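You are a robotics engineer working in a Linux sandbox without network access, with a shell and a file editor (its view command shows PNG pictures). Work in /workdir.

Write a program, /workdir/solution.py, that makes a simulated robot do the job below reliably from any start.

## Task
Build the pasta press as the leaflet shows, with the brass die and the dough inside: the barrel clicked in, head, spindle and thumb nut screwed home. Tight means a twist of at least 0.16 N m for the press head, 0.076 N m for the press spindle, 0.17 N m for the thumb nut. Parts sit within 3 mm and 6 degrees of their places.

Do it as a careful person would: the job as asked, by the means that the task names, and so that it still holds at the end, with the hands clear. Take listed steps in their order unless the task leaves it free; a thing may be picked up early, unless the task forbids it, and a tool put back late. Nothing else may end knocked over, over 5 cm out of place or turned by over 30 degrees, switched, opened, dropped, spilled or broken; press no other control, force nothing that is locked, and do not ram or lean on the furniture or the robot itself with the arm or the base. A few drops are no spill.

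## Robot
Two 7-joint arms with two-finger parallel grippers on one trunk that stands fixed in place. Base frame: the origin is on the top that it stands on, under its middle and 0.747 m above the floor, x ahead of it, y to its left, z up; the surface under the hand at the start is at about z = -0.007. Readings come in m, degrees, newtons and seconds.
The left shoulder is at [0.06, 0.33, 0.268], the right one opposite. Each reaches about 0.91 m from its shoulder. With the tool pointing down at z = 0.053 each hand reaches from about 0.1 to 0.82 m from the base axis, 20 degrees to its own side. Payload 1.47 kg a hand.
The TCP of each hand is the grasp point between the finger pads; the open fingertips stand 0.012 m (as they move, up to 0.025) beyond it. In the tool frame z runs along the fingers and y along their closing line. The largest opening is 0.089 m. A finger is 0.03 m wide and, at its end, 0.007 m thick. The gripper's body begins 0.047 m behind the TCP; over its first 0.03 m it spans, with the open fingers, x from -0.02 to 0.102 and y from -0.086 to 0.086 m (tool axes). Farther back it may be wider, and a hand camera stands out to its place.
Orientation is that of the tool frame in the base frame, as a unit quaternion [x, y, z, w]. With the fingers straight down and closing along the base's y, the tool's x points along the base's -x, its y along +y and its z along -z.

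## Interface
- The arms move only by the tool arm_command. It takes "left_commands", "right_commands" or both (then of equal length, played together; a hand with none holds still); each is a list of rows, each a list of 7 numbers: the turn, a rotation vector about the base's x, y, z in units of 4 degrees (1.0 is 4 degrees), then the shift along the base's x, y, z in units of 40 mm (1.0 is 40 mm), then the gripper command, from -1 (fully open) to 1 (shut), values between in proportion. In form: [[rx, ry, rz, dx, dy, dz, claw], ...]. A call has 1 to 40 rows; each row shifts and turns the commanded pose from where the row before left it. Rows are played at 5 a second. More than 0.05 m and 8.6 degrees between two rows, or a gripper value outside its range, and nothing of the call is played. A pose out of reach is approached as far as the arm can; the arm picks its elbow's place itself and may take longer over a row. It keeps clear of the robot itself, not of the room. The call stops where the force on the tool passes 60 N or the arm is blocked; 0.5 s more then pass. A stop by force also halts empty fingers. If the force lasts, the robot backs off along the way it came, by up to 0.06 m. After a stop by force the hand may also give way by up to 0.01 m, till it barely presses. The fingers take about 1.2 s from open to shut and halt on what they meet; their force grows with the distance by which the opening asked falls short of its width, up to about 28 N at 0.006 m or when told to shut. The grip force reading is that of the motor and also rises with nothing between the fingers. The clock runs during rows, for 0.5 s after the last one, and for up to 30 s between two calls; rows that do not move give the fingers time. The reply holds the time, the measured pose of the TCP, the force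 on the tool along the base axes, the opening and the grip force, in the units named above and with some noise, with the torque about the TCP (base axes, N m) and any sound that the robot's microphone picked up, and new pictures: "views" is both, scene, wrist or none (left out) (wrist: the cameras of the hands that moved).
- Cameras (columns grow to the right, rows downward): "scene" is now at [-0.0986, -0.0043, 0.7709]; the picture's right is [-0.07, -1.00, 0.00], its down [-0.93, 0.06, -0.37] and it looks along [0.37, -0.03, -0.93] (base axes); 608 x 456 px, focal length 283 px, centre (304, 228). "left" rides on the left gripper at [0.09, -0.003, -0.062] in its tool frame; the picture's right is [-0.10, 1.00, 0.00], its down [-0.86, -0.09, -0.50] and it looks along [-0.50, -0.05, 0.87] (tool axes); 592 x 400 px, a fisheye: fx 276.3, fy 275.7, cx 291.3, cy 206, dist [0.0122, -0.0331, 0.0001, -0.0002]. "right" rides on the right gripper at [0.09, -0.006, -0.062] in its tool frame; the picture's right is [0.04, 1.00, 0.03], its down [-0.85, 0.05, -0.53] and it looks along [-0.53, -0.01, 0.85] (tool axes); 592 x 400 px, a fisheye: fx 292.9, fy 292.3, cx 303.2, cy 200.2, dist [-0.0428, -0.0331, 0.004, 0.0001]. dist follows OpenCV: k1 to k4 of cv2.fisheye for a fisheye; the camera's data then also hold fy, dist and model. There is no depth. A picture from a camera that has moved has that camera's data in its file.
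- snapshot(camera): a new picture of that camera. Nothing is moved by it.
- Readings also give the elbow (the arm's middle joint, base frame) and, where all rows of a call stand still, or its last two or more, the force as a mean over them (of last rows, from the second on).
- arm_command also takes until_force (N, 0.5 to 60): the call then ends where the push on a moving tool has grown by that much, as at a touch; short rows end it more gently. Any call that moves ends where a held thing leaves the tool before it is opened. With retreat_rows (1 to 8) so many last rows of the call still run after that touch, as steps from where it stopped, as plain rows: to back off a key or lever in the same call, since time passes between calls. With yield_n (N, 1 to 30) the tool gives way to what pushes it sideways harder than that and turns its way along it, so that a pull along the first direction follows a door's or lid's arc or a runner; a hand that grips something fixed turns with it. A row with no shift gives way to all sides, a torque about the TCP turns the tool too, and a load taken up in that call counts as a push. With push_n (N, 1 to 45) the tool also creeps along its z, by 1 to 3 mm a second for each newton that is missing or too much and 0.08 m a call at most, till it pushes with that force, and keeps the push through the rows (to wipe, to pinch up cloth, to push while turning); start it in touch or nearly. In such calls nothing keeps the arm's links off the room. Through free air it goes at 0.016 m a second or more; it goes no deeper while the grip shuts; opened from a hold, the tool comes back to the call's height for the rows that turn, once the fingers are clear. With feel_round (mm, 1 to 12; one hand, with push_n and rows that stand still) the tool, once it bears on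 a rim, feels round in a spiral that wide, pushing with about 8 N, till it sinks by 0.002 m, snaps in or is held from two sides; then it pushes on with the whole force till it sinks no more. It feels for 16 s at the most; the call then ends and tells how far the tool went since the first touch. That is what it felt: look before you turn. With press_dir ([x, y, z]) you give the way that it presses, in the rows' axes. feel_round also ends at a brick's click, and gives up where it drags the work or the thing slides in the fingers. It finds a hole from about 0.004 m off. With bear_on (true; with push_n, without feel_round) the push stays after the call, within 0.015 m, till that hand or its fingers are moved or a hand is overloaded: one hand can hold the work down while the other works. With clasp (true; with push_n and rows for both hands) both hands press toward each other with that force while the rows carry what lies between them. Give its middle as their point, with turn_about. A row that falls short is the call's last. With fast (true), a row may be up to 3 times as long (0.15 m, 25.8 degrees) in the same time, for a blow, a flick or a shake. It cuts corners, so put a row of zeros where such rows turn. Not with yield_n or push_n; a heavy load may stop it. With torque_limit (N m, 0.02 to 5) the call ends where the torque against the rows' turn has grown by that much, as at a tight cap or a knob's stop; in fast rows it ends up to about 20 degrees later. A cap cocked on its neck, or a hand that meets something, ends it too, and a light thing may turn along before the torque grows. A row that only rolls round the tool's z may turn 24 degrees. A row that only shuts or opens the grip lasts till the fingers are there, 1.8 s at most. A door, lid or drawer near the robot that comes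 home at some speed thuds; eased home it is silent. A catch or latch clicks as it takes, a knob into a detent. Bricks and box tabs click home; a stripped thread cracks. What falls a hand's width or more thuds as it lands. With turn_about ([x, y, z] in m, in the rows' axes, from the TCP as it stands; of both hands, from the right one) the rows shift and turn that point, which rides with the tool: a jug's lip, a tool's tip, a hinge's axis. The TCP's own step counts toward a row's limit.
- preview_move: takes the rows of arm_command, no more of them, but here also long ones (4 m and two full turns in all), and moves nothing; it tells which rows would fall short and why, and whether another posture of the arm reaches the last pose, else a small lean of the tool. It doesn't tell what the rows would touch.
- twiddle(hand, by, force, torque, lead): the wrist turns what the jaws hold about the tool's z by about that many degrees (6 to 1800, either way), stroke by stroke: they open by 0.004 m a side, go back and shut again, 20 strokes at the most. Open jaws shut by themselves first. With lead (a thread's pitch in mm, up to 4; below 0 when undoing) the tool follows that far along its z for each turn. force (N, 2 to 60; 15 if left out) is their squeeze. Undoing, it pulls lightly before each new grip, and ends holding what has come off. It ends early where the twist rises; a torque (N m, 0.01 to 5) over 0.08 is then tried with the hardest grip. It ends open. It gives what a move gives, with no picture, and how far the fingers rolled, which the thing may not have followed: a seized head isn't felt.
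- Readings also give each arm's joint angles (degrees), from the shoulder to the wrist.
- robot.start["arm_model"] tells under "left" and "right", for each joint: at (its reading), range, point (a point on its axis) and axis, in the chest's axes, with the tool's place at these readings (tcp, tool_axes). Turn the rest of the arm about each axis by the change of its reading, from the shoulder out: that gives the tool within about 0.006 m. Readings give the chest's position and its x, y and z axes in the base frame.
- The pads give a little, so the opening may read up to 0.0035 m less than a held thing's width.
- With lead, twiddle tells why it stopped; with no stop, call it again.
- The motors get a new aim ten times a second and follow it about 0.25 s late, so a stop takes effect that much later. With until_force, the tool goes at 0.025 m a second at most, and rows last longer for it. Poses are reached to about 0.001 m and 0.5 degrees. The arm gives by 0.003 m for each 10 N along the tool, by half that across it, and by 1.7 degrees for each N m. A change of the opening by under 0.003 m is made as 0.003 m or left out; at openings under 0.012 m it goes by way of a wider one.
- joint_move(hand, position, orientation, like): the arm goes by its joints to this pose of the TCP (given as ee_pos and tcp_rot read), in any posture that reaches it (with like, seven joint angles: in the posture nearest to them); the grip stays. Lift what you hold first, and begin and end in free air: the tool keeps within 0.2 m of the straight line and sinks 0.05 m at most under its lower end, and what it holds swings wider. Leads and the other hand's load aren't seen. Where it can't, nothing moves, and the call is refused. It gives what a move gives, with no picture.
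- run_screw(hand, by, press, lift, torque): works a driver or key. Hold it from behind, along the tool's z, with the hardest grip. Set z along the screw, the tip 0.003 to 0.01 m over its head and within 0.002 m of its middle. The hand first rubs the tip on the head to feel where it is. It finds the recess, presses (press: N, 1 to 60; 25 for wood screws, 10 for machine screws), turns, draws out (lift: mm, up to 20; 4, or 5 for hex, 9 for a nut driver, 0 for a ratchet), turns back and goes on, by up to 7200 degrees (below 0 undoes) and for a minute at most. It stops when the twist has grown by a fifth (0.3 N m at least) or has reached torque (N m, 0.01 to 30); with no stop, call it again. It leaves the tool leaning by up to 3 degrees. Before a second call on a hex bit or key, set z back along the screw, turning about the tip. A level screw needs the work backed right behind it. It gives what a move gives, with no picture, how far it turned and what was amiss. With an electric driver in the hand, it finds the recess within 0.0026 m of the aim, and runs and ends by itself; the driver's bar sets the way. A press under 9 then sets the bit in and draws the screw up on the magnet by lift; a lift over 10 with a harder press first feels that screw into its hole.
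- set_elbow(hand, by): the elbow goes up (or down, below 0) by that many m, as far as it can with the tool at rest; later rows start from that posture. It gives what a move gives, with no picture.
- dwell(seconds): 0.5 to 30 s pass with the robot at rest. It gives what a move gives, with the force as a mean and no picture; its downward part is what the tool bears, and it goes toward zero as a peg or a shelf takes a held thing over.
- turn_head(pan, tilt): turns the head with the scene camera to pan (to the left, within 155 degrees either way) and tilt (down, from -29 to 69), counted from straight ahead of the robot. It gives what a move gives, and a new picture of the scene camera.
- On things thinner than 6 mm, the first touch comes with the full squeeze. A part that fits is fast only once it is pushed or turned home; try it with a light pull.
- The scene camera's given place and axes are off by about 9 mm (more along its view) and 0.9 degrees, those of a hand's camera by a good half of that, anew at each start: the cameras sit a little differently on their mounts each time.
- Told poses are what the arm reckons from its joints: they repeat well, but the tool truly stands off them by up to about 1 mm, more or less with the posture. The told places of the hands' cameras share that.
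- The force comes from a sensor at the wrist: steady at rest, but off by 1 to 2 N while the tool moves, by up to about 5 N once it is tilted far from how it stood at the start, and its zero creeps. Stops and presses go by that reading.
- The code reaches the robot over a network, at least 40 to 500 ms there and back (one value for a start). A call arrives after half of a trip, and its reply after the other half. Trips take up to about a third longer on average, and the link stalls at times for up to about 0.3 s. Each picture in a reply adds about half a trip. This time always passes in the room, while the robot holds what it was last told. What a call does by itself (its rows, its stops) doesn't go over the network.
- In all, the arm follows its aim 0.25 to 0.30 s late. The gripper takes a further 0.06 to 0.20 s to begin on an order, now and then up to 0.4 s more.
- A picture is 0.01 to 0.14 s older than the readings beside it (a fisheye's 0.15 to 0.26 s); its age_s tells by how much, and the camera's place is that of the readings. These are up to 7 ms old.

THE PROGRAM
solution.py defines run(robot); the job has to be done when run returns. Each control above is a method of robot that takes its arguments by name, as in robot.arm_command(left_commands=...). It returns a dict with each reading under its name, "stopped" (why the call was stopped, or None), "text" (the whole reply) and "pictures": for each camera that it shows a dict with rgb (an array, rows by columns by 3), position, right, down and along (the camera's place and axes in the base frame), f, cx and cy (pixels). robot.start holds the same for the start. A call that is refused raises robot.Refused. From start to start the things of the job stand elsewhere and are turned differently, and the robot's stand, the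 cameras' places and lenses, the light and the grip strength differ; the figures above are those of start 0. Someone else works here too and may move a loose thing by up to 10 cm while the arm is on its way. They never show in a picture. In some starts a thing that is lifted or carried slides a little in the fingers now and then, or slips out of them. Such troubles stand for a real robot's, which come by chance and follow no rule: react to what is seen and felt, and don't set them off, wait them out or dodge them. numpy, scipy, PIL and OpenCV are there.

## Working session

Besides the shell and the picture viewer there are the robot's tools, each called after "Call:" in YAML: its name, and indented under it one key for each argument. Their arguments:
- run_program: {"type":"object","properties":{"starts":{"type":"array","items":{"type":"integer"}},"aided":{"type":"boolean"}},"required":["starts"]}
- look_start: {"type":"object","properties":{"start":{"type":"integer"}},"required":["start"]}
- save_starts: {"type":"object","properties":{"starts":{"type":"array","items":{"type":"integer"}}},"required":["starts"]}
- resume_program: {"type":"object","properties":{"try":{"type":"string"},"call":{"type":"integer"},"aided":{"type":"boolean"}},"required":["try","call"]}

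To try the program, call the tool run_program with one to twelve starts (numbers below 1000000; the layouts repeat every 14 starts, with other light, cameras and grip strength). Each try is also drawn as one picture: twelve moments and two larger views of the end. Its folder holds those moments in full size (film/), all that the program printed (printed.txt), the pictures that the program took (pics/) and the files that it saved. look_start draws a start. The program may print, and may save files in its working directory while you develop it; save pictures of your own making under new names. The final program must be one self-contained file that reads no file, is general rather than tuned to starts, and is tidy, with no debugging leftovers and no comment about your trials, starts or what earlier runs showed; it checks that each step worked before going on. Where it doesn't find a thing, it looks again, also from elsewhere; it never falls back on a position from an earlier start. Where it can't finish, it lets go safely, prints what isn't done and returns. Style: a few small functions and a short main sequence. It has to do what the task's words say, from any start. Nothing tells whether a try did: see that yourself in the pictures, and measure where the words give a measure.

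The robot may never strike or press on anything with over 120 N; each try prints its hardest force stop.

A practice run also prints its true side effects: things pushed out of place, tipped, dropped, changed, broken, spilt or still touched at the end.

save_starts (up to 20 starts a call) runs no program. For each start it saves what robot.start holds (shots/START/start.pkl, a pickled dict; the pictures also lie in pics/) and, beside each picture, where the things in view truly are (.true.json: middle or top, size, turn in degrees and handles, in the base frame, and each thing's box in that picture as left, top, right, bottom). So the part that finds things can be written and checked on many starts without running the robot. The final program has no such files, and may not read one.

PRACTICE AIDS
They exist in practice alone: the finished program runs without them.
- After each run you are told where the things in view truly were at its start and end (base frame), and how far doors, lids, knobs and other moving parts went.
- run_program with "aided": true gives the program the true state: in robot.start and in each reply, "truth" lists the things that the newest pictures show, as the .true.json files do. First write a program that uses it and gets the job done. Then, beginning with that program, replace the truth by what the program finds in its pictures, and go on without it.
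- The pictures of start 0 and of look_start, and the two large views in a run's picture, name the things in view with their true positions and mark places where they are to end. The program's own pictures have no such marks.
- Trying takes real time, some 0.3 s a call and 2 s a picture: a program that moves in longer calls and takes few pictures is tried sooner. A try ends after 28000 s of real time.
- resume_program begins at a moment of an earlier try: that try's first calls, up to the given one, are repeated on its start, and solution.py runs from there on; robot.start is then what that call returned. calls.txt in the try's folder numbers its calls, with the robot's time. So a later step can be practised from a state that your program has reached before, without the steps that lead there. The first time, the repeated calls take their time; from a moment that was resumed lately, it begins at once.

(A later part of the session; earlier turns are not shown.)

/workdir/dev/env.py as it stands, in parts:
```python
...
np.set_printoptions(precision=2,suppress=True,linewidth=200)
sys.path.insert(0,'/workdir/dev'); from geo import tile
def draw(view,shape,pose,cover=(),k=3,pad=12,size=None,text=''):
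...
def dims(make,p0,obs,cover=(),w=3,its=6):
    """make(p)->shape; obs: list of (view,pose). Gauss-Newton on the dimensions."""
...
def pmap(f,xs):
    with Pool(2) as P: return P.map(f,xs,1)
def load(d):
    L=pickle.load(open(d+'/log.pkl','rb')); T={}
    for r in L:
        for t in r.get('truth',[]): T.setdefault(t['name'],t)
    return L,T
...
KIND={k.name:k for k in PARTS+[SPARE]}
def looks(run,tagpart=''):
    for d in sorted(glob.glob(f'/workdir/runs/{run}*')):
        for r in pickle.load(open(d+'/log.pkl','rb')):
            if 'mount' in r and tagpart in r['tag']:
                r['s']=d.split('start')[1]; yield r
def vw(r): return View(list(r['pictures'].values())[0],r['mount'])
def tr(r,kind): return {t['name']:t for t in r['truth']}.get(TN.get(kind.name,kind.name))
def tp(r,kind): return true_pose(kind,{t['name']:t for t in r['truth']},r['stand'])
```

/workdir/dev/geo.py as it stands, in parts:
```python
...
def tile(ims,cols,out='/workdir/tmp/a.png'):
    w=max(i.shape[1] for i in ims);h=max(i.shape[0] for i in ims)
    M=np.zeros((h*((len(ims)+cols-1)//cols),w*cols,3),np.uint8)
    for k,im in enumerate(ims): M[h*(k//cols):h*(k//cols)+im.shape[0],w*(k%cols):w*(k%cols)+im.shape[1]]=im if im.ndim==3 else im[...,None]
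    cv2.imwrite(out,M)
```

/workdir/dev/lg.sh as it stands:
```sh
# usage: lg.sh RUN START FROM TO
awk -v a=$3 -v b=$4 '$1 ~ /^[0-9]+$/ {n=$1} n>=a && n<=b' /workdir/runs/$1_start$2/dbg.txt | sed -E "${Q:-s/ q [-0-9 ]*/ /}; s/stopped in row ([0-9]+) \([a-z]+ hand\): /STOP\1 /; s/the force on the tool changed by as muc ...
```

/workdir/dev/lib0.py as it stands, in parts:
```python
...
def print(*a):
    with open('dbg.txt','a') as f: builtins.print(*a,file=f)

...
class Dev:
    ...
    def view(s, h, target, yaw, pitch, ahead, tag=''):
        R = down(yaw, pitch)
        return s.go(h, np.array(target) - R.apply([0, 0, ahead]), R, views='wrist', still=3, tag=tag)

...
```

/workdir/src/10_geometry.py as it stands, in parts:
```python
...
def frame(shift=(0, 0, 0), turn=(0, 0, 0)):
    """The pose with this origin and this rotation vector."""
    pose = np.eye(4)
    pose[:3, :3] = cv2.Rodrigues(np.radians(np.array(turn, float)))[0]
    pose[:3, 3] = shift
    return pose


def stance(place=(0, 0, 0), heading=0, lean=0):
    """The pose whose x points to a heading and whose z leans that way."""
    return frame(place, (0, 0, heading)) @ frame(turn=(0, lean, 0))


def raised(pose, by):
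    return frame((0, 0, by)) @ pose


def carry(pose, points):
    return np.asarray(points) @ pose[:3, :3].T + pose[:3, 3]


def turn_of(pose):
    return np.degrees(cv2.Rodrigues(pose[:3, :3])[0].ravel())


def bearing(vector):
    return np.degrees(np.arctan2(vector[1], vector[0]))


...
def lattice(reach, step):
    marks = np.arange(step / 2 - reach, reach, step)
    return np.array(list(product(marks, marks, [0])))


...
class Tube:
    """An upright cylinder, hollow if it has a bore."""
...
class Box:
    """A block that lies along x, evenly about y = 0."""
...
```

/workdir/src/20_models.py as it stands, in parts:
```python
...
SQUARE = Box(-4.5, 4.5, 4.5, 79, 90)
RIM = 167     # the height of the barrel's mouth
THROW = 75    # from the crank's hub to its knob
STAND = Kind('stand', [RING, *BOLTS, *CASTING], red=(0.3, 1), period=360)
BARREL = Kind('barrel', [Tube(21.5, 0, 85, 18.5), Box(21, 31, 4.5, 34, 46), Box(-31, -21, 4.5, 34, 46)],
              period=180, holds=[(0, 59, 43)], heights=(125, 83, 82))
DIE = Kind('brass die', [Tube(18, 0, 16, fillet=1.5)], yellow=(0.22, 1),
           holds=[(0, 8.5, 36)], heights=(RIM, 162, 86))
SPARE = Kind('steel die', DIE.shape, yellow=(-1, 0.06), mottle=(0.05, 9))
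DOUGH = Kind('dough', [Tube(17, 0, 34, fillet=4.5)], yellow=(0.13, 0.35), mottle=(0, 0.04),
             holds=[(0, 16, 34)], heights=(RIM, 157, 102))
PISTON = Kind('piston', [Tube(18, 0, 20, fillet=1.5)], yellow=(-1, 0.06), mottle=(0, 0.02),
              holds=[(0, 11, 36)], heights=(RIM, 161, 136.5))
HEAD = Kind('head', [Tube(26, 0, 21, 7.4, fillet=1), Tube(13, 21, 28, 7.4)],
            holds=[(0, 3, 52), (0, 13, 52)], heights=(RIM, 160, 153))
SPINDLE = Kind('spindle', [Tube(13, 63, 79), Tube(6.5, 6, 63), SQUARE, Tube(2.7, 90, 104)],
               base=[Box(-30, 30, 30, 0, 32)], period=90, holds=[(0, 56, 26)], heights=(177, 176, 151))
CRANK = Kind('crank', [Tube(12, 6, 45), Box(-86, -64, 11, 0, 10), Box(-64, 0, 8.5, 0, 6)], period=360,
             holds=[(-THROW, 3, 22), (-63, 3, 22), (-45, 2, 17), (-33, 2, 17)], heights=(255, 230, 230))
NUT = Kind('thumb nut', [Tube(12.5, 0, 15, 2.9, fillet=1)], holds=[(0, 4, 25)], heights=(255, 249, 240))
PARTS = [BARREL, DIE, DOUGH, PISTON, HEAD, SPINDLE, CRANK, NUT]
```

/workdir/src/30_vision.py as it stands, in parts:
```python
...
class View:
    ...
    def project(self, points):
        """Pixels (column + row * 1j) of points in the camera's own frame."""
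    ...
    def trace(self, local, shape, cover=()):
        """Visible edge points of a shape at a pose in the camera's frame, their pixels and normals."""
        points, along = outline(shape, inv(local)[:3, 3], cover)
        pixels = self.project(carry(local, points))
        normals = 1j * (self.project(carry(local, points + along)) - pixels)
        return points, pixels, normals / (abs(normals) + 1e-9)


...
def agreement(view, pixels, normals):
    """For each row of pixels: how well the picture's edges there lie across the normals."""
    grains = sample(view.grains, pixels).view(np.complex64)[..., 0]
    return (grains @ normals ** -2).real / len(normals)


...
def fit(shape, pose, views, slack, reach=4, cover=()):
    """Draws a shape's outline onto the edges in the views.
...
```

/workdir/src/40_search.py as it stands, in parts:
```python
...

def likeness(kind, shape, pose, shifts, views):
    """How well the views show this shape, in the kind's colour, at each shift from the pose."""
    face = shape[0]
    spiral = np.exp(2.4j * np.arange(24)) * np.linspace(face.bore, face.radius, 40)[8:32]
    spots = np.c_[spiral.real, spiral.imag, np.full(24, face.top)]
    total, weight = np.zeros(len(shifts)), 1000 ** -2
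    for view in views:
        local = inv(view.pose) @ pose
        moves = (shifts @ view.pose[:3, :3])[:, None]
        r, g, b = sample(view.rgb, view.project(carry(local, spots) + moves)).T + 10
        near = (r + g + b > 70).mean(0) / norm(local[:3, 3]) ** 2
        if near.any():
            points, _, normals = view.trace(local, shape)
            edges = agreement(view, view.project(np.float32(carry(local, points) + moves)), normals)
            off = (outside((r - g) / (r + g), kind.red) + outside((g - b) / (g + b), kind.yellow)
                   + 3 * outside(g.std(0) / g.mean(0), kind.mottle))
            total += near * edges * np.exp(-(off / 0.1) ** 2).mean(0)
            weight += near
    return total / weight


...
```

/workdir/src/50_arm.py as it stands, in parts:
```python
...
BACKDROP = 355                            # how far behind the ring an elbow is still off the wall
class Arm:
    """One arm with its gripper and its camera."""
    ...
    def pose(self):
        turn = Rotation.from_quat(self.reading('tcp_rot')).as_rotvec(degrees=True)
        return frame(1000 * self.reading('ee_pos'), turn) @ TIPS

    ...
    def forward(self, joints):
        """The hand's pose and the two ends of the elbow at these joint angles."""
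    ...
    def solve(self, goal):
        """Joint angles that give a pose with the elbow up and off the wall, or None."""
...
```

View /workdir/tmp/a.png

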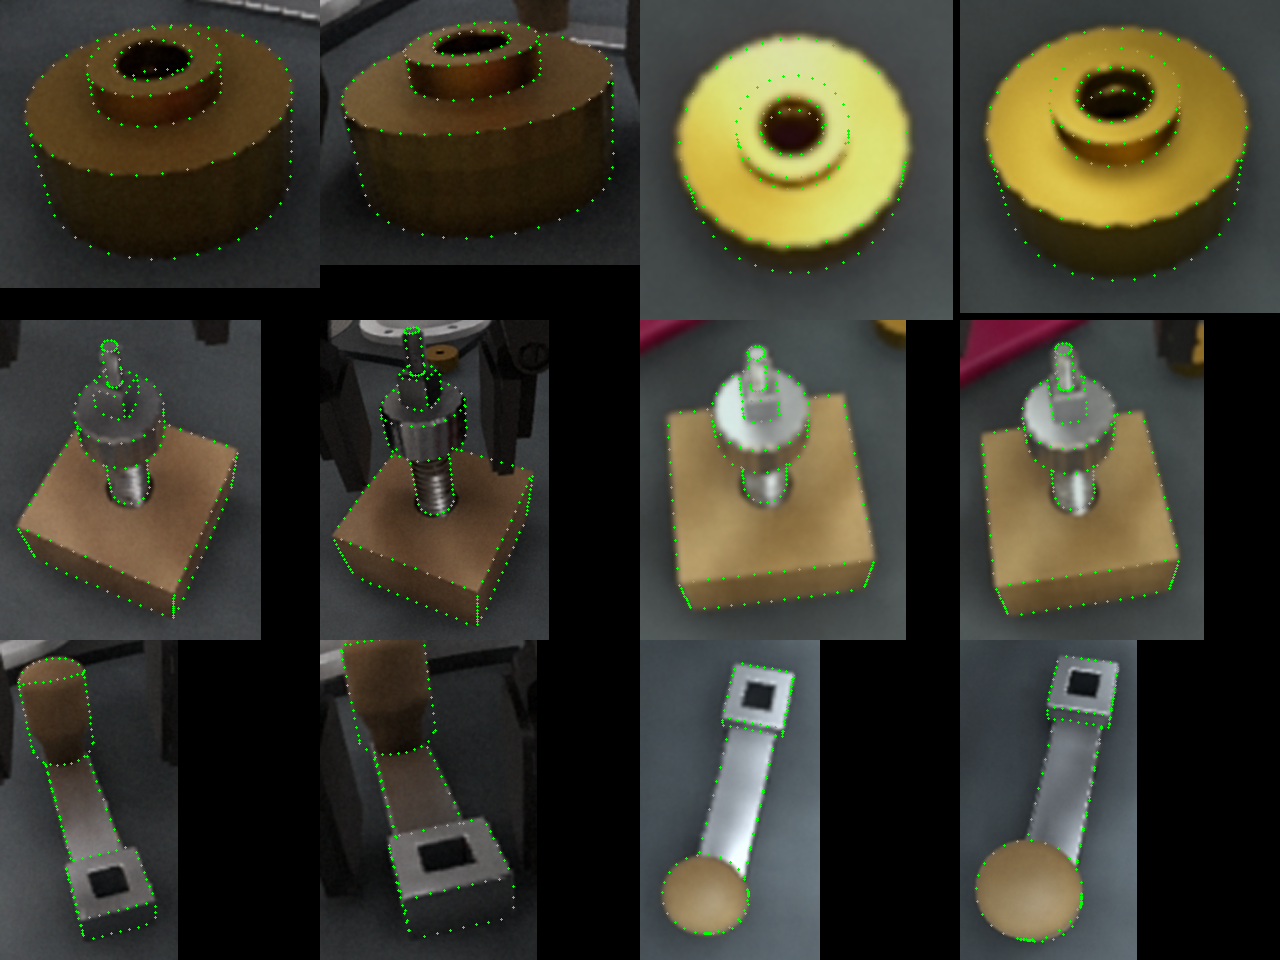

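```bash
cd /workdir && python - <<'E'
import sys; sys.path.insert(0,'/workdir/dev'); from rep import *
rep('src/20_models.py',"Tube(18, 0, 16, fillet=1.5)","Tube(17.6, 0, 16, fillet=1)","Tube(17, 0, 34, fillet=4.5)","Tube(17, 0, 33.7, fillet=4)","Tube(18, 0, 20, fillet=1.5)","Tube(18, 0, 19.7, fillet=1)",
 "Tube(26, 0, 21, 7.4, fillet=1)","Tube(26.5, 0, 21, 7.4)","Tube(12.5, 0, 15, 2.9, fillet=1)","Tube(12.6, 0, 15, 3)",
 "[Tube(21.5, 0, 85, 18.5), Box(21, 31, 4.5, 34, 46), Box(-31, -21, 4.5, 34, 46)]","[Tube(21.3, 0, 85, 18.5), Box(21, 30.5, 4.5, 35, 46), Box(-30.5, -21, 4.5, 35, 46)]",
 "[Tube(13, 63, 79), Tube(6.5, 6, 63), SQUARE, Tube(2.7, 90, 104)]","[Tube(13, 64, 79, fillet=1), Tube(6.7, 6, 64), SQUARE, Tube(2.3, 90, 104)]",
 "[Tube(12, 6, 45), Box(-86, -64, 11, 0, 10), Box(-64, 0, 8.5, 0, 6)], period=360,\n             holds","[Tube(12, 4, 44, fillet=5), Box(-86, -64, 11, 0, 10.2), Box(-64, 5, 8.4, 0, 5), SOCKET],\n             period=360, holds",
 "RIM = 167","SOCKET = Box(-80.2, -69.8, 5.2, 10.2, 10.3)\nRIM = 167")
E
cat > tmp/t24.py <<'E'
exec(open('/workdir/dev/env.py').read())
R=list(looks(sys.argv[1],'regard/'))
pickle.dump(R,open('tmp/regards.pkl','wb'))
def f(r):
    k=KIND[r['kind']]; v=vw(r); P0=r['hand']@r['held']
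    P,_,q=fit(k.shape,P0,[v],(3,3,3,6,6,4*bool(k.period)),3)
    H=inv(r['hand'])@P; o=(-75,0,0) if k is CRANK else (0,0,0)
    t=tr(r,k)
    return np.r_[carry(H,o)-carry(r['held'],o),turn_of(H@inv(r['held'])),q,t['tilt']]
E=np.array(pmap(f,R)); ims=[]
for k in PARTS:
    m=np.array([r['kind']==k.name for r in R])
    if m.any(): print(k.name,m.sum(),np.median(E[m],0).round(1),E[m].std(0).round(1),'qmin %.2f'%E[m,6].min())
for r,e in zip(R,E):
    if norm(e[:3])>2.5 or norm(e[3:5])>3.5 or e[7]>2:
        print(r['s'],r['n'],r['kind'],e.round(1))
E
OMP_NUM_THREADS=1 python tmp/t24.py 030
```

```text
barrel 36 [-0.  -0.3 -0.3 -0.1 -0.4  0.3  0.5  0. ] [0.6 0.8 0.8 0.5 0.5 0.9 0.  0.3] qmin 0.39
brass die 33 [ 0.2 -0.1  0.1 -0.  -0.  -0.   0.7  0. ] [1.  0.3 0.9 0.8 0.9 0.1 0.1 1.9] qmin 0.54
dough 28 [-0.2  1.6 -0.1 -0.1 -0.6  0.   0.4  0. ] [1.4 1.9 1.  1.9 2.5 0.  0.  0.3] qmin 0.29
piston 21 [-0.4 -0.1  0.  -0.5 -0.4 -0.   0.6  0. ] [1.2 0.7 1.1 1.7 1.3 0.3 0.1 0.5] qmin 0.38
head 15 [-0.7 -0.2 -0.6 -0.1  0.2 -0.   0.7  0. ] [0.4 0.2 0.7 0.1 0.3 0.  0.1 0.2] qmin 0.63
spindle 20 [-1.3 -0.1 -1.6 -0.1 -1.6 -0.2  0.5  0. ] [0.6 0.4 0.7 0.3 0.7 1.3 0.  0.5] qmin 0.46
crank 12 [-0.7  0.1 -0.2 -1.2  1.2 -0.4  0.8  0. ] [0.2 0.2 0.5 0.7 0.3 0.2 0.  0.3] qmin 0.71
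thumb nut 3 [ 0.1  0.1 -0.2 -0.2  0.7 -0.   0.7  0. ] [0.2 0.1 0.3 0.1 0.1 0.  0.  0. ] qmin 0.70
100 238 dough [ 0.6  3.1  0.1  3.1  2.2 -0.   0.4  0. ]
100 243 dough [-1.2  1.1 -0.5 -3.1  2.4  0.   0.3  1. ]
100 247 dough [-2.5  2.2 -0.  -1.1  0.9  0.   0.4  1. ]
100 347 spindle [-1.8  0.1 -2.2  0.8 -1.6  0.8  0.6  1. ]
102 182 brass die [-2.4 -0.1 -2.   0.1  0.  -0.   0.6  0. ]
102 218 dough [-3.2 -2.2 -2.3 -0.7 -2.9  0.   0.4  0. ]
102 250 piston [ 1.3 -0.2 -2.5 -0.7 -2.4 -0.2  0.6  2. ]
102 253 piston [-2.9 -1.3  0.6  3.1 -1.6  0.9  0.4  1. ]
104 130 dough [ 1.3  2.7 -0.3  1.5  1.  -0.   0.3  0. ]
104 134 dough [ 2.5  2.5  0.7  0.2 -4.8  0.   0.4  0. ]
104 137 dough [ 0.3  2.3 -0.6 -0.3 -3.9  0.   0.5  0. ]
105 201 dough [-0.1  3.   0.7  1.2  2.9 -0.   0.4  0. ]
105 209 dough [-1.6  2.4 -0.5 -0.6  3.6 -0.   0.4  0. ]
105 244 piston [-4.1 -0.3 -3.4  0.5 -0.5  0.1  0.5  0. ]
107 284 dough [-2.2  1.7 -2.1 -0.7 -2.6  0.   0.5  0. ]
109 134 barrel [-1.2 -2.7 -0.7 -1.4 -0.1  1.   0.4  1. ]
109 207 dough [-0.3 -1.3  0.   2.1  4.  -0.   0.3  0. ]
109 214 dough [-0.3  2.3  0.7 -4.1 -2.9  0.   0.4  0. ]
109 251 piston [-1.  -2.5  2.4 -3.4  2.4 -0.5  0.5  0. ]
109 321 spindle [-1.6 -0.2 -2.  -0.5 -1.8 -0.2  0.6  0. ]
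112 208 dough [ 1.2  0.8  0.1 -3.1 -2.1 -0.   0.3  0. ]
112 211 dough [-1.9  2.1 -2.3 -1.9 -2.3 -0.   0.4  0. ]
115 234 dough [ 1.2  3.1  0.8  2.6 -0.  -0.   0.4  0. ]
115 241 dough [-1.9 -2.  -0.7  0.6 -2.4 -0.   0.4  0. ]
127 147 dough [-0.  -2.8 -0.3 -3.5 -0.1  0.   0.4  0. ]
127 151 dough [ 0.3 -2.7 -0.9 -1.8 -3.6  0.   0.4  0. ]
127 154 dough [-3.   1.  -2.1 -2.5 -1.7  0.   0.4  0. ]
127 225 head [-1.6 -0.1 -2.3 -0.2  0.5 -0.   0.7  0. ]
127 228 head [-1.3 -0.6 -2.7 -0.1  0.5 -0.   0.7  0. ]
127 253 spindle [-1.8  0.4 -1.9  0.2  0.1 -0.3  0.6  1. ]
127 261 spindle [-1.9 -0.6 -2.4 -0.2 -1.8 -2.1  0.6  0. ]
127 264 spindle [-1.2 -0.4 -2.6 -0.1 -2.6 -2.4  0.6  1. ]
127 272 spindle [-2.2 -0.4 -2.6  0.4 -1.5  2.2  0.6  1. ]
127 275 spindle [-2.1 -0.3 -2.3 -0.4 -1.1 -1.7  0.5  1. ]
145 120 brass die [-2.1 -1.   2.4 -1.   1.2  0.   0.6 11. ]
```

```bash
cd /workdir && cat > tmp/t25.py <<'E'
exec(open('/workdir/dev/env.py').read())
R=pickle.load(open('tmp/regards.pkl','rb')); ims=[]
for r in R:
    if '%s/%d'%(r['s'],r['n']) in sys.argv[1:]:
        k=KIND[r['kind']]; ims.append(draw(vw(r),k.shape,r['hand']@r['held'],pad=25,size=320,text='%s/%d'%(r['s'],r['n'])))
tile(ims,4)
E
python tmp/t25.py 100/238 104/134 127/151 105/244 109/251 102/182 145/120 127/261;  sh dev/lg.sh 030 145 110 140 | grep -vE 'swing|rise'
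```

```text
   held brass die (465.1 123.5 310.4 h137.7 t-0.0) TRUE 465 123 z311..327 yaw 56 tilt 0
114 enter/move l t255 (491.8 391.6 195.2 h8.3 t-0.3) F 0.11 -0.02 -1.55 w37.7 28.0 
115 enter/move l t256 (493.2 392.2 195.7 h7.7 t0.2) F -0.28 0.03 -1.46 w37.7 28.0 
   held brass die (493.1 392.4 186.0 h-132.4 t-0.3) TRUE 493 393 z186..203 yaw 146 tilt 0
117 enter/move l t259 (493.1 392.1 179.3 h7.7 t-0.5) F -0.08 0.16 -1.31 w37.7 27.9 
118 enter/feel l t261 (492.8 392.1 172.3 h8.1 t-0.5) F 0.1 0.0 -1.6 w37.7 27.9 STOP6 force
119 enter/rest l t279 (490.8 392.6 165.5 h9.9 t-1.7) F 0.62 -0.1 3.34 w37.7 27.6 went [-0.0025, 0.0003, 0.0001]
   held brass die (491.1 392.6 155.8 h-130.4 t1.7) TRUE 492 393 z151..177 yaw 149 tilt 11
121 grip/rest l t283 (491.0 392.6 165.5 h9.8 t-1.8) F -0.09 -0.19 0.11 w51.6 0.0 
122 let_go/move l t284 (487.4 399.5 208.0 h10.3 t-1.6) F -0.15 -0.38 -0.29 w51.6 0.0 
123 let_go/move l t286 (491.7 392.3 210.4 h9.9 t-1.6) F -0.15 -0.39 -0.06 w51.6 0.0 
125 grip/rest l t289 (491.6 392.4 210.3 h9.9 t-1.6) F -0.16 -0.31 -0.06 w0.0 20.2 
129 tamp/move l t294 (492.9 391.9 196.3 h8.6 t-0.4) F 0.15 -0.22 -0.18 w0.0 19.6 
130 tamp/feel l t300 (492.7 391.7 162.8 h8.0 t-0.2) F -0.02 -0.22 -0.2 w0.0 19.9 
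DONE brass die (492.7 392.2 81.0 h-132.3 t-0.0) TRUE 493 393 z81..97 yaw 150 tilt 0
STEP dough call 132
135 grip/rest l t310 (230.2 348.0 320.0 h-42.2 t15.9) F 0.42 0.16 -0.03 w49.9 0.1 
136 fetch/move l t313 (230.2 348.0 130.1 h-42.3 t16.2) F 0.74 0.14 -0.53 w49.9 0.0 
   sight dough (229.6 346.5 -9.2 h137.7 t0.0) TRUE 229 347 z-9..26 yaw 25 tilt 0 like 0.92
138 fetch/move l t316 (229.9 346.3 130.3 h-42.3 t16.2) F 0.31 0.34 -0.28 w49.9 0.1 
139 fetch/feel l t317 (230.1 348.3 131.1 h-41.7 t16.0) F 0.1 0.3 -0.2 w49.9 0.0 the left forearm leant on something, up to 49 N stops so far: 1 STOP1 the arm was blocked (forearm on something outside)
   TROUBLE in fetch the hand met something on its way down TRUE 229 347 z-9..26 yaw 25 tilt 0
   TROUBLE in install the left arm fell short TRUE 229 347 z-9..26 yaw 25 tilt 0
real 438 cpu 69
```

View /workdir/tmp/a.png

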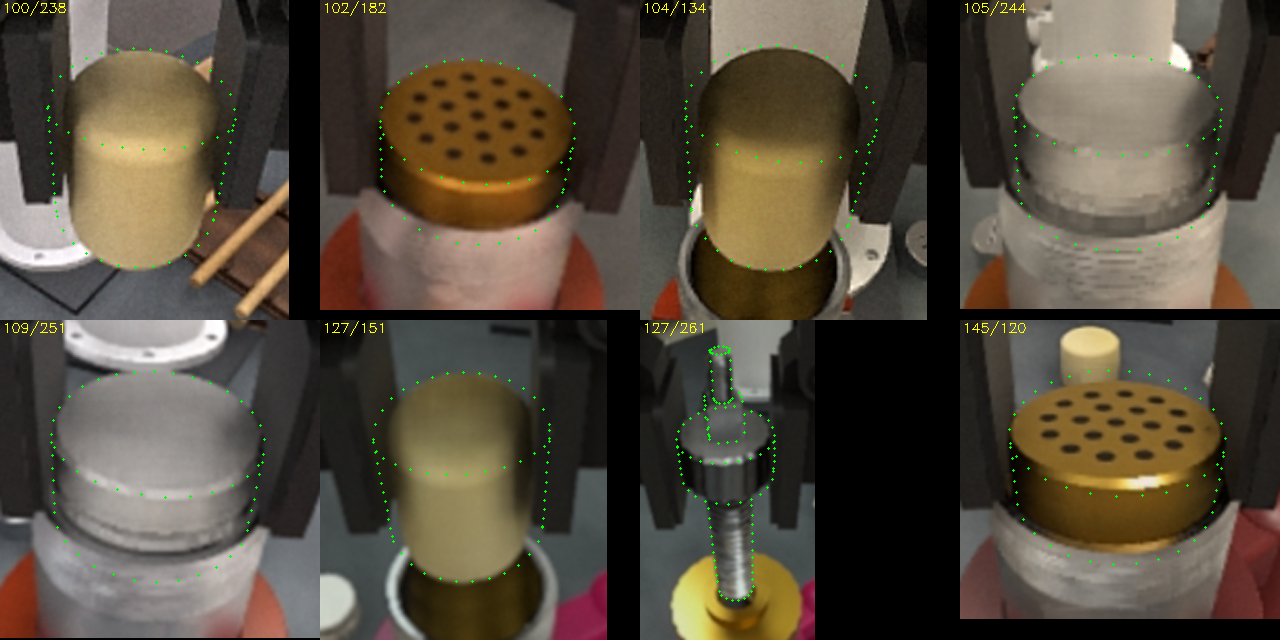

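```bash
cd /workdir && Q=s/zzz// sh dev/lg.sh 030 145 133 140 | grep -v sight | cut -c1-190; cat > tmp/t26.py <<'E'
exec(open('/workdir/dev/env.py').read())
L,T=load('runs/030_start145')
class R: start=L[0]
r=L[-1]; a=Arm(R,'left',r['stand'])
beh=lambda q:(a.forward(q)[1]-a.stand[:3,3])@a.stand[:3,0]/a.scale
print(r['left_joint angles'],beh(r['left_joint angles']),r['left_elbow'],a.forward(r['left_joint angles'])[1], (a.pivots[0]-a.stand[:3,3])@a.stand[:3,0]/a.scale)
for z in (320,250,190,130,70,10):
    q=a.solve(raised(r['hand'],z-r['hand'][2,3])); print(z,q, None if q is None else beh(q))
E
python tmp/t26.py; grep -l "leant" runs/030*/dbg.txt; sh dev/lg.sh 030 105 1 999 | sed -n '/^STEP crank/,$p' | head -30 | cut -c1-330 | grep -v rise
```

```text
133 travel/swing l t308 (230.1 348.0 319.8 h-42.4 t15.8) F 0.4 0.1 -0.2 w0.0 20.2 q -37 -56 24 135 5 105 -65 
135 grip/rest l t310 (230.2 348.0 320.0 h-42.2 t15.9) F 0.42 0.16 -0.03 w49.9 0.1 q -36 -56 24 135 5 105 -65 
136 fetch/move l t313 (230.2 348.0 130.1 h-42.3 t16.2) F 0.74 0.14 -0.53 w49.9 0.0 q -30 -59 37 165 18 78 -60 
138 fetch/move l t316 (229.9 346.3 130.3 h-42.3 t16.2) F 0.31 0.34 -0.28 w49.9 0.1 q -30 -59 37 165 19 78 -60 
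139 fetch/feel l t317 (230.1 348.3 131.1 h-41.7 t16.0) F 0.1 0.3 -0.2 w49.9 0.0 q -24 -55 31 166 13 76 -54  the left forearm leant on something, up to 49 N stops so far: 1 STOP1 the arm was 
   TROUBLE in fetch the hand met something on its way down TRUE 229 347 z-9..26 yaw 25 tilt 0
140 rise/move l t318 (227.9 349.1 141.2 h-41.8 t16.9) F 0.2 0.5 -0.1 w49.9 0.0 q -28 -57 33 164 14 79 -57  the left forearm leant on something, up to 63 N stops so far: 2 STOP3 the arm was b
   TROUBLE in install the left arm fell short TRUE 229 347 z-9..26 yaw 25 tilt 0
CRASH Trouble('the left arm fell short') run:860 run:821 install:805 rise:464 move:441
real 438 cpu 69
[-30.9, -59.1, 37.4, 165.9, 18.8, 78.2, -60.2] [304.6236 371.6151] [-0.1211, 0.1841, 0.454] [[-119.079   171.9874  446.5573]
 [-133.0986  256.1717  498.6758]] 278.57404843297286
320 [-40.996  -58.2685  26.3462 135.3044   7.295  105.7883 -68.1669] [268.8448 355.0918]
250 [-39.8042 -62.7519  30.4586 147.8329  11.866   97.4931 -67.5635] [272.9816 355.146 ]
190 [-37.9069 -64.2649  35.3392 157.3516  16.7618  89.6204 -66.296 ] [279.1284 355.209 ]
130 [-34.7132 -61.5937  41.0169 165.601   22.0444  79.5539 -63.5187] [288.869  355.3344]
70 [-28.7824 -50.016   43.4211 172.3328  23.2599  63.7458 -56.4197] [301.2566 355.5921]
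10 [-14.6973 -26.1898  26.09   176.7122   3.1897  40.6168 -37.2448] [298.5757 352.3341]
runs/030_start145/dbg.txt
STEP crank call 337
339 travel/swing r t907 (340.0 -330.7 320.2 h-0.1 t-0.2) F 0.5 -0.3 -0.4 w40.3 0.1 
340 travel/swing l t908 (340.1 330.0 319.6 h25.1 t0.1) F 0.3 0.0 -0.3 w0.0 22.8 
341 travel/swing l t911 (10.9 -108.2 320.0 h-71.0 t-0.0) F -0.1 0.1 -0.2 w0.0 22.7 
342 approach/can_move PREVIEW left hand would fall short: row 2, 3, 4, 5, 6, 7, 8 (row 2: the arm would meet the other arm; short by 0.049 m and 0.0 degrees; another posture of the arm reaches the las
343 travel/swing l t913 (10.7 -107.9 319.9 h-72.3 t0.1) F 0.1 0.0 -0.2 w0.0 22.6 
344 travel/swing l t914 (5.9 -89.9 319.9 h-71.5 t8.2) F 0.1 -0.3 -0.1 w0.0 23.0 
345 approach/can_move PREVIEW left hand would fall short: row 2, 3, 4, 5, 6, 7, 8 (row 2: the arm would meet the other arm; short by 0.047 m and 0.0 degrees; another posture of the arm reaches the las
346 travel/swing l t916 (11.8 -107.2 319.7 h-71.0 t8.2) F -0.2 0.4 -0.1 w0.0 23.2 
347 travel/swing l t917 (11.7 -106.9 319.8 h-71.5 t8.1) F 0.1 0.3 -0.1 w0.0 23.0 
348 approach/can_move PREVIEW left hand would fall short: row 1, 2, 3, 4, 5, 6, 7, 8 (row 1: the arm would meet the other arm; short by 0.032 m and 0.0 degrees; another posture of the arm reaches the 
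349 travel/swing l t918 (15.6 -119.3 319.4 h-73.2 t0.2) F 0.2 0.1 0.1 w0.0 22.6 
350 travel/swing l t920 (15.4 -119.4 319.7 h-71.4 t0.1) F 0.2 0.2 -0.2 w0.0 22.7 
351 approach/can_move PREVIEW left hand would fall short: row 1, 2, 3, 4, 5, 6, 7, 8 (row 1: the arm would meet the other arm; short by 0.018 m and 0.0 degrees; another posture of the arm reaches the 
352 travel/swing l t921 (15.6 -119.4 319.6 h-80.8 t-0.2) F 0.1 0.2 -0.4 w0.0 22.9 
353 travel/swing l t922 (5.2 -89.6 319.6 h-81.2 t8.0) F 0.4 -0.1 -0.5 w0.0 22.3 
354 approach/can_move PREVIEW left hand would fall short: row 1, 2, 3, 4, 5, 6, 7, 8 (row 1: the arm would meet the other arm; short by 0.026 m and 0.0 degrees; another posture of the arm reaches the 
355 travel/swing l t924 (11.9 -107.6 319.8 h-81.9 t-0.0) F 0.6 0.3 -0.6 w0.0 22.5 
356 travel/swing l t925 (12.1 -107.6 319.8 h-81.2 t-0.1) F 0.2 0.4 -0.2 w0.0 22.5 
357 approach/can_move PREVIEW left hand would fall short: row 1, 2, 3, 4, 5, 6, 7, 8 (row 1: the arm would meet the other arm; short by 0.017 m and 0.0 degrees; another posture of the arm reaches the 
358 travel/swing l t927 (12.1 -107.7 319.7 h-60.5 t-0.1) F 0.1 0.1 -0.2 w0.0 22.3 
359 travel/swing l t928 (12.3 -107.6 319.9 h-61.2 t-0.1) F 0.0 0.2 -0.1 w0.0 22.6 
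360 approach/can_move PREVIEW left hand would fall short: row 2, 3, 4, 5, 6, 7, 8 (row 2: the arm would meet the other arm; short by 0.032 m and 0.0 degrees; another posture of the arm reaches the las
361 travel/swing l t930 (12.0 -107.5 320.0 h-74.1 t-0.1) F 0.0 0.2 -0.3 w0.0 22.8 
362 travel/swing l t931 (5.2 -89.9 319.1 h-71.2 t16.1) F 0.0 0.2 -0.3 w0.0 23.1 
363 approach/can_move PREVIEW left hand would fall short: row 1, 2, 3, 4, 5, 6, 7, 8 (row 1: the arm would meet the other arm; short by 0.04 m and 0.0 degrees; no clear posture reaches the last pose f
364 travel/swing l t933 (12.0 -107.8 320.5 h-72.7 t8.1) F 0.1 0.0 -0.3 w0.0 22.4 
365 travel/swing l t934 (11.1 -107.7 319.8 h-81.2 t8.1) F 0.0 0.1 -0.2 w0.0 22.7 
366 approach/can_move PREVIEW left hand would fall short: row 1, 2, 3, 4, 5, 6, 7, 8 (row 1: the arm would meet the other arm; short by 0.048 m and 0.0 degrees; another posture of the arm reaches the 
```

```bash
cd /workdir
sh dev/lg.sh 030 109 1 999 | sed -n '/^DONE spindle/,$p' | grep -E 'sight|held|feel|enter/rest|grip|DONE' | cut -c1-190 | head -22; python tmp/t25.py 109/378 109/383 109/384 109/385 109/386 109/387 109/382 109/381 102/368 102/371 102/367
```

```text
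DONE spindle (207.5 -4.2 146.9 h66.8 t0.0) TRUE 207 -4 z153..251 yaw 64 tilt 0
360 grip/rest r t960 (70.8 -94.8 319.7 h-77.4 t-0.2) F -0.24 -0.34 -0.33 w37.6 0.0 
   sight crank (72.2 -171.6 -3.4 h-88.2 t0.0) TRUE 71 -135 z-5..40 yaw -88 tilt 0 like 0.80
366 fetch/feel r t973 (70.6 -96.9 51.6 h-78.6 t0.2) F -0.54 -0.21 -0.38 w37.6 0.1 
   sight crank (72.4 -171.3 -3.2 h-88.1 t0.0) TRUE 71 -135 z-5..40 yaw -88 tilt 0 like 0.74
369 fetch/feel r t980 (70.0 -95.8 -1.4 h-78.1 t0.2) F -0.49 -0.13 -0.21 w37.6 0.2 
   sight crank (72.5 -171.4 -3.1 h-88.0 t0.0) TRUE 71 -135 z-5..40 yaw -88 tilt 0 like 0.64
371 grip/rest r t983 (70.0 -95.7 -1.4 h-78.1 t0.2) F -0.53 -0.25 0.18 w22.0 27.6 
   held crank (86.3 -170.2 318.9 h-78.0 t0.2) TRUE 79 -134 z317..362 yaw -78 tilt 0
   held crank (237.1 64.1 270.0 h67.0 t0.3) TRUE 222 31 z268..314 yaw 67 tilt 0
383 enter/feel r t1008 (207.4 -4.0 229.8 h66.5 t0.3) F -1.22 -1.65 3.29 w22.0 27.5 STOP17 force
384 enter/rest r t1014 (207.4 -4.9 230.0 h65.8 t-0.2) F -0.93 -1.49 3.88 w22.0 28.2 went [0.0001, -0.0009, 0.0] STOP3 it sank and bears again, or is held from two sides
   held crank (238.6 64.0 228.4 h65.8 t-0.4) TRUE 223 30 z227..272 yaw 66 tilt 0
   held crank (237.8 63.4 318.0 h65.9 t-0.4) TRUE 223 30 z316..361 yaw 66 tilt 0
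   held crank (237.2 65.0 270.8 h66.7 t0.2) TRUE 222 31 z269..314 yaw 67 tilt 0
394 enter/feel r t1031 (207.7 -4.5 230.0 h66.7 t0.1) F -0.6 -0.6 0.2 w22.0 28.1 STOP16 force
395 enter/rest r t1036 (207.8 -4.9 230.1 h65.8 t-0.1) F -0.97 -1.66 3.91 w22.0 27.8 went [-0.0002, -0.0007, 0.0] STOP3 it sank and bears again, or is held from two sides
   held crank (238.6 64.3 228.4 h65.9 t-0.3) TRUE 223 31 z227..272 yaw 66 tilt 0
   held crank (238.1 64.2 318.4 h65.9 t-0.3) TRUE 223 31 z317..362 yaw 66 tilt 0
   held crank (236.7 65.1 270.7 h67.2 t-0.4) TRUE 222 31 z268..314 yaw 67 tilt 1
404 enter/feel r t1052 (207.2 -4.7 230.0 h66.6 t0.2) F -0.3 -0.8 0.3 w22.0 28.9 STOP16 force
405 enter/rest r t1057 (207.5 -5.0 230.2 h66.1 t-0.3) F -1.13 -1.21 3.8 w22.0 27.8 went [-0.0001, -0.001, 0.0] STOP3 it sank and bears again, or is held from two sides
```

View /workdir/tmp/a.png

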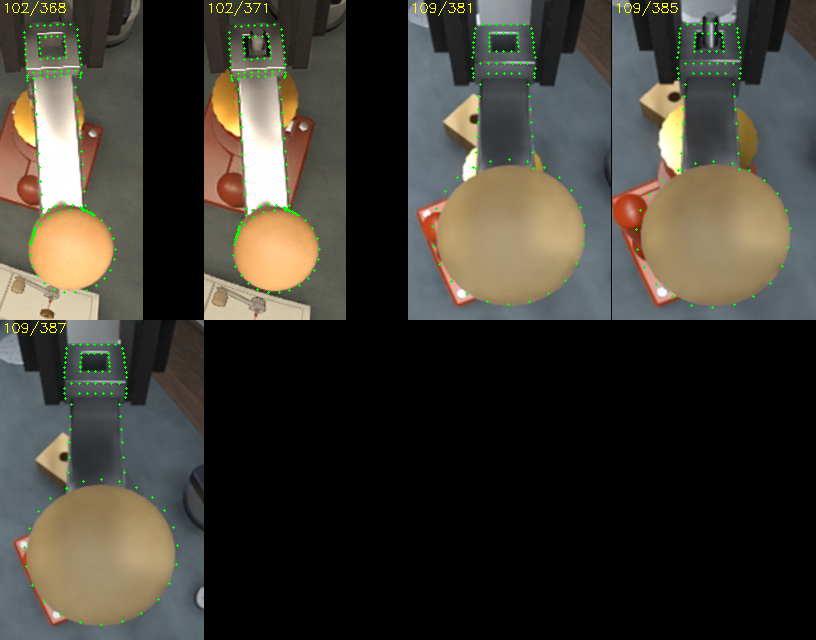

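```bash
cd /workdir
python - <<'E'
import sys; sys.path.insert(0,'/workdir/dev'); from rep import *
rep('src/40_search.py','''def likeness(''','''def contour(shape, pose, shifts, view):
    """How well a view shows the outline of a shape at each shift from the pose."""
    local = inv(view.pose) @ pose
    points, _, normals = view.trace(local, shape)
    moves = (shifts @ view.pose[:3, :3])[:, None]
    return agreement(view, view.project(np.float32(carry(local, points) + moves)), normals)


def likeness(''','''            points, _, normals = view.trace(local, shape)
            edges = agreement(view, view.project(np.float32(carry(local, points) + moves)), normals)
''','',"near * edges *","near * contour(shape, pose, shifts, view) *")
E
cat > tmp/t27.py <<'E'
exec(open('/workdir/dev/env.py').read())
R=pickle.load(open('tmp/sights.pkl','rb'))
G={}
for r in R:
    k=KIND[r['cur']]; G.setdefault((k.name,r['s'],tuple(tr(r,k)['centre'][:2]),r['stand'][0,3]),[]).append(r)
Z=np.zeros((1,3))
def f(key):
    k=KIND[key[0]]; rs=G[key][:3]; sh=[*k.shape,*k.base]; out=[]; rng=np.random.default_rng(1)
    if len(rs)<3 or rs[0]['hand'][2,3]<120: return out
    V=[vw(r) for r in rs]; P=tp(rs[0],k)
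    for n in (1,2,3):
        P,_,q=fit(sh,P,V[:n],(8,8,.5,0,0,5*bool(k.period)),8/n); out.append((k.name,n,0,contour(sh,P,Z,V[n-1])[0]))
        for d in (7,20,50):
            a=rng.uniform(0,6.3); M=frame((d*np.cos(a),d*np.sin(a),0)); v=copy.copy(V[n-1]); v.pose=M@v.pose
            Q,_,q=fit(sh,P,V[:n-1]+[v],(8,8,.5,0,0,5*bool(k.period)),8/n)
            if norm((Q-M@P)[:3,3])>2.5: out.append((k.name,n,d,contour(sh,Q,Z,v)[0]))
    return out
O=sum(pmap(f,list(G)),[])
for k in PARTS:
    print(k.name.ljust(10),*['| n%d true %.2f-%.2f false'%(n,*np.percentile([o[3] for o in O if o[:3]==(k.name,n,0)],(0,50)))+''.join(' %.2f'%max([o[3] for o in O if o[:3]==(k.name,n,d)]+[0]) for d in (7,20,50)) for n in (1,2,3)])
E
OMP_NUM_THREADS=1 python tmp/t27.py
cat > tmp/t28.py <<'E'
exec(open('/workdir/dev/env.py').read())
R=pickle.load(open('tmp/regards.pkl','rb'))
R=[r for r in R if (inv(r['stand'])@r['hand']@r['held'])[2,3]>KIND[r['kind']].heights[0]+8]
def reg(k,v,hand,held,w):
    sq=np.diag([1,w,1,1]); out=[]
    for pitch in range(-24,25,3):
        sh=lattice(10.5,1)[:,[0,2,1]]
        H=frame((0,0,10),(0,pitch,0))@raised(held,-10)
        sc=contour(k.shape,hand@sq@H,sh@hand[:3,:3].T,v); out.append((sc.max(),frame(sh[sc.argmax()])@H))
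    s,H=max(out,key=lambda e:e[0])
    s0=contour(k.shape,hand@sq@held,lattice(1.25,.5)[:,[0,2,1]]@hand[:3,:3].T,v).max()
    P,_,q=fit(k.shape,hand@sq@H,[v],(1,1,1,3,3,3*bool(k.period)),1.5)
    return s,s0,H,inv(hand@sq)@P
def f(r):
    k=KIND[r['kind']]; v=vw(r); o=(-75,0,0) if k is CRANK else (0,0,0); S=norm(r['stand'][:,0]); out=[]
    h=list(r['pictures'])[0]; w=r[h+'_gripper_width']*1e3/34/S+float(sys.argv[1]) if k is DOUGH else 1
    for D in (np.eye(4),frame((0,0,10),(0,8*(-1)**r['n'],0))@frame((0,0,-10)),frame((0,0,4))):
        s,s0,H,H2=reg(k,v,r['hand'],D@r['held'],w)
        out.append([s,s-s0]+[x for A in (H,H2) for x in (*(carry(r['hand']@A,o)-carry(r['hand']@r['held'],o))@stance(heading=bearing(r['hand'][:,0]))[:3,[0,2]],turn_of(A@inv(r['held']))[1])])
    return out
E=np.array(pmap(f,R))
for k in PARTS:
    e=E[[r['kind']==k.name for r in R]]
    print(k.name.ljust(10),len(e),'s %.2f-%.2f'%(e[:,0,0].min(),np.median(e[:,0,0])),'gain none max %.2f pitch8 min %.2f med %.2f z4 min %.2f'%(e[:,0,1].max(),e[:,1,1].min(),np.median(e[:,1,1]),e[:,2,1].min()),'rms',np.sqrt((e[:,:,2:]**2).mean((0,1))).round(1),'max',abs(e[:,:,2:]).max((0,1)).round(1))
E
time OMP_NUM_THREADS=1 python tmp/t28.py 0.03
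```

```text
barrel     | n1 true 0.62-0.66 false 0.00 0.42 0.24 | n2 true 0.57-0.62 false 0.16 0.08 0.19 | n3 true 0.28-0.57 false 0.21 0.02 0.05
brass die  | n1 true 0.80-0.90 false 0.00 0.24 0.12 | n2 true 0.59-0.80 false 0.23 0.13 0.07 | n3 true 0.61-0.76 false 0.29 0.13 0.17
dough      | n1 true 0.89-0.95 false 0.00 0.12 0.21 | n2 true 0.81-0.89 false 0.30 0.16 0.05 | n3 true 0.68-0.77 false 0.34 0.18 0.09
piston     | n1 true 0.95-0.96 false 0.00 0.00 0.22 | n2 true 0.83-0.88 false 0.35 0.10 0.04 | n3 true 0.67-0.81 false 0.31 0.12 0.10
head       | n1 true 0.66-0.70 false 0.00 0.43 0.07 | n2 true 0.71-0.72 false 0.32 0.10 0.00 | n3 true 0.69-0.78 false 0.30 0.09 0.04
spindle    | n1 true 0.58-0.66 false 0.00 0.26 0.11 | n2 true 0.58-0.64 false 0.09 0.01 0.02 | n3 true 0.57-0.63 false 0.12 0.10 0.03
crank      | n1 true 0.71-0.79 false 0.00 0.18 0.13 | n2 true 0.64-0.79 false 0.09 0.15 0.00 | n3 true 0.48-0.69 false 0.30 0.09 0.01
thumb nut  | n1 true 0.84-0.84 false 0.00 0.09 0.01 | n2 true 0.75-0.75 false 0.08 0.00 0.02 | n3 true 0.76-0.76 false 0.11 0.00 0.01
barrel     24 s 0.46-0.59 gain none max 0.00 pitch8 min 0.13 med 0.22 z4 min 0.07 rms [0.8 1.  1.  0.5 0.9 0.6] max [2.5 3.  3.  1.3 2.1 2.3]
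brass die  22 s 0.62-0.75 gain none max 0.08 pitch8 min 0.10 med 0.26 z4 min 0.15 rms [1.6 0.8 1.6 1.  0.6 1.1] max [4.6 1.5 4.  3.1 1.2 2.9]
dough      19 s 0.40-0.50 gain none max 0.11 pitch8 min 0.04 med 0.14 z4 min 0.16 rms [ 4.   4.7 11.7  3.9  4.5 12.2] max [ 9.4 10.  32.   9.3 10.  35.6]
piston     14 s 0.39-0.55 gain none max 0.11 pitch8 min 0.12 med 0.21 z4 min 0.13 rms [2.9 2.  5.4 2.6 1.8 5.5] max [13.5  6.7 32.  13.3  6.5 34.2]
head       10 s 0.64-0.68 gain none max 0.03 pitch8 min 0.19 med 0.25 z4 min 0.42 rms [1.8 1.7 0.7 1.3 1.2 0.4] max [3.  4.  2.  2.  2.5 0.9]
spindle    14 s 0.38-0.50 gain none max 0.11 pitch8 min 0.10 med 0.14 z4 min 0.05 rms [1.5 2.6 3.1 1.6 2.3 2.6] max [3.2 3.9 6.  3.1 3.6 5.8]
crank      8 s 0.52-0.63 gain none max 0.07 pitch8 min 0.05 med 0.19 z4 min 0.11 rms [2.5 1.9 2.4 1.9 1.9 1.8] max [4.  3.9 5.  3.  4.4 3.4]
thumb nut  2 s 0.56-0.58 gain none max 0.01 pitch8 min 0.16 med 0.18 z4 min 0.24 rms [2.1 0.8 0.6 1.9 0.8 0.5] max [3.5 1.6 1.  3.1 1.5 0.8]
real	0m12.891s
user	0m24.015s
sys	0m0.959s
```

```bash
cd /workdir && cat > tmp/t29.py <<'E'
exec(open('/workdir/dev/env.py').read())
R=pickle.load(open('tmp/regards.pkl','rb'))
R=[r for r in R if (inv(r['stand'])@r['hand']@r['held'])[2,3]>KIND[r['kind']].heights[0]+8]
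D=[(r,vw(r)) for r in R if r['kind']=='dough']; Z=np.zeros((1,3))
W=lambda r:r[list(r['pictures'])[0]+'_gripper_width']*1e3/34/norm(r['stand'][:,0])
print([round(W(r),2) for r,v in D],[r[list(r['pictures'])[0]+'_finger_force'] for r,v in D])
res=[(np.mean([contour(DOUGH.shape,r['hand']@np.diag([sx,W(r)+dy,1,1])@r['held'],Z,v)[0] for r,v in D]).round(2),sx,dy) for sx in (.95,1,1.05,1.1) for dy in (0,.03,.06,.09,.12)]
print([tuple(map(float,x)) for x in sorted(res)[::-1][:5]])
obs=[(vw(r),r['hand']@r['held']) for r in R if r['kind']=='spindle']
print(dims(lambda p:[Tube(p[0],p[1],p[2],fillet=1),Tube(p[3],p[4],p[1]),Box(-p[5],p[5],p[5],p[2],p[6]),Tube(p[7],p[6],p[8])],[13.01,64,79,6.7,6,4.5,90,2.3,104],obs,w=4))
E
python tmp/t29.py; python - <<'E'
import pickle,cv2,numpy as np,sys
sys.path.insert(0,'/workdir/dev'); from geo import tile
ims=[]
for s in (100,104):
  for r in pickle.load(open(f'/workdir/runs/030_start{s}/log.pkl','rb')):
    if r.get('cur') in ('brass die','dough') and r['tag'].split('/')[0] in ('drop_in','install'):
        ims.append(list(r['pictures'].values())[0]['rgb'][::-1,::-1,::-1][100:380,150:440])
tile(ims,4)
E
```

```text
[np.float64(0.83), np.float64(0.83), np.float64(0.84), np.float64(0.84), np.float64(0.85), np.float64(0.85), np.float64(0.85), np.float64(0.85), np.float64(0.84), np.float64(0.84), np.float64(0.84), np.float64(0.84), np.float64(0.84), np.float64(0.84), np.float64(0.83), np.float64(0.83), np.float64(0.85), np.float64(0.84), np.float64(0.84)] [6.5, 6.6, 6.8, 6.4, 6.6, 6.2, 6.0, 5.8, 6.5, 6.1, 6.3, 7.0, 7.3, 6.4, 6.4, 6.4, 6.1, 6.3, 6.8]
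[(0.46, 1.0, 0.0), (0.45, 1.05, 0.0), (0.43, 0.95, 0.0), (0.39, 1.1, 0.0), (0.39, 1.0, 0.03)]
[ 12.5102  64.9102  79.1463   6.7309   7.0526   4.3109  90.0899   2.5136 103.5912]
```

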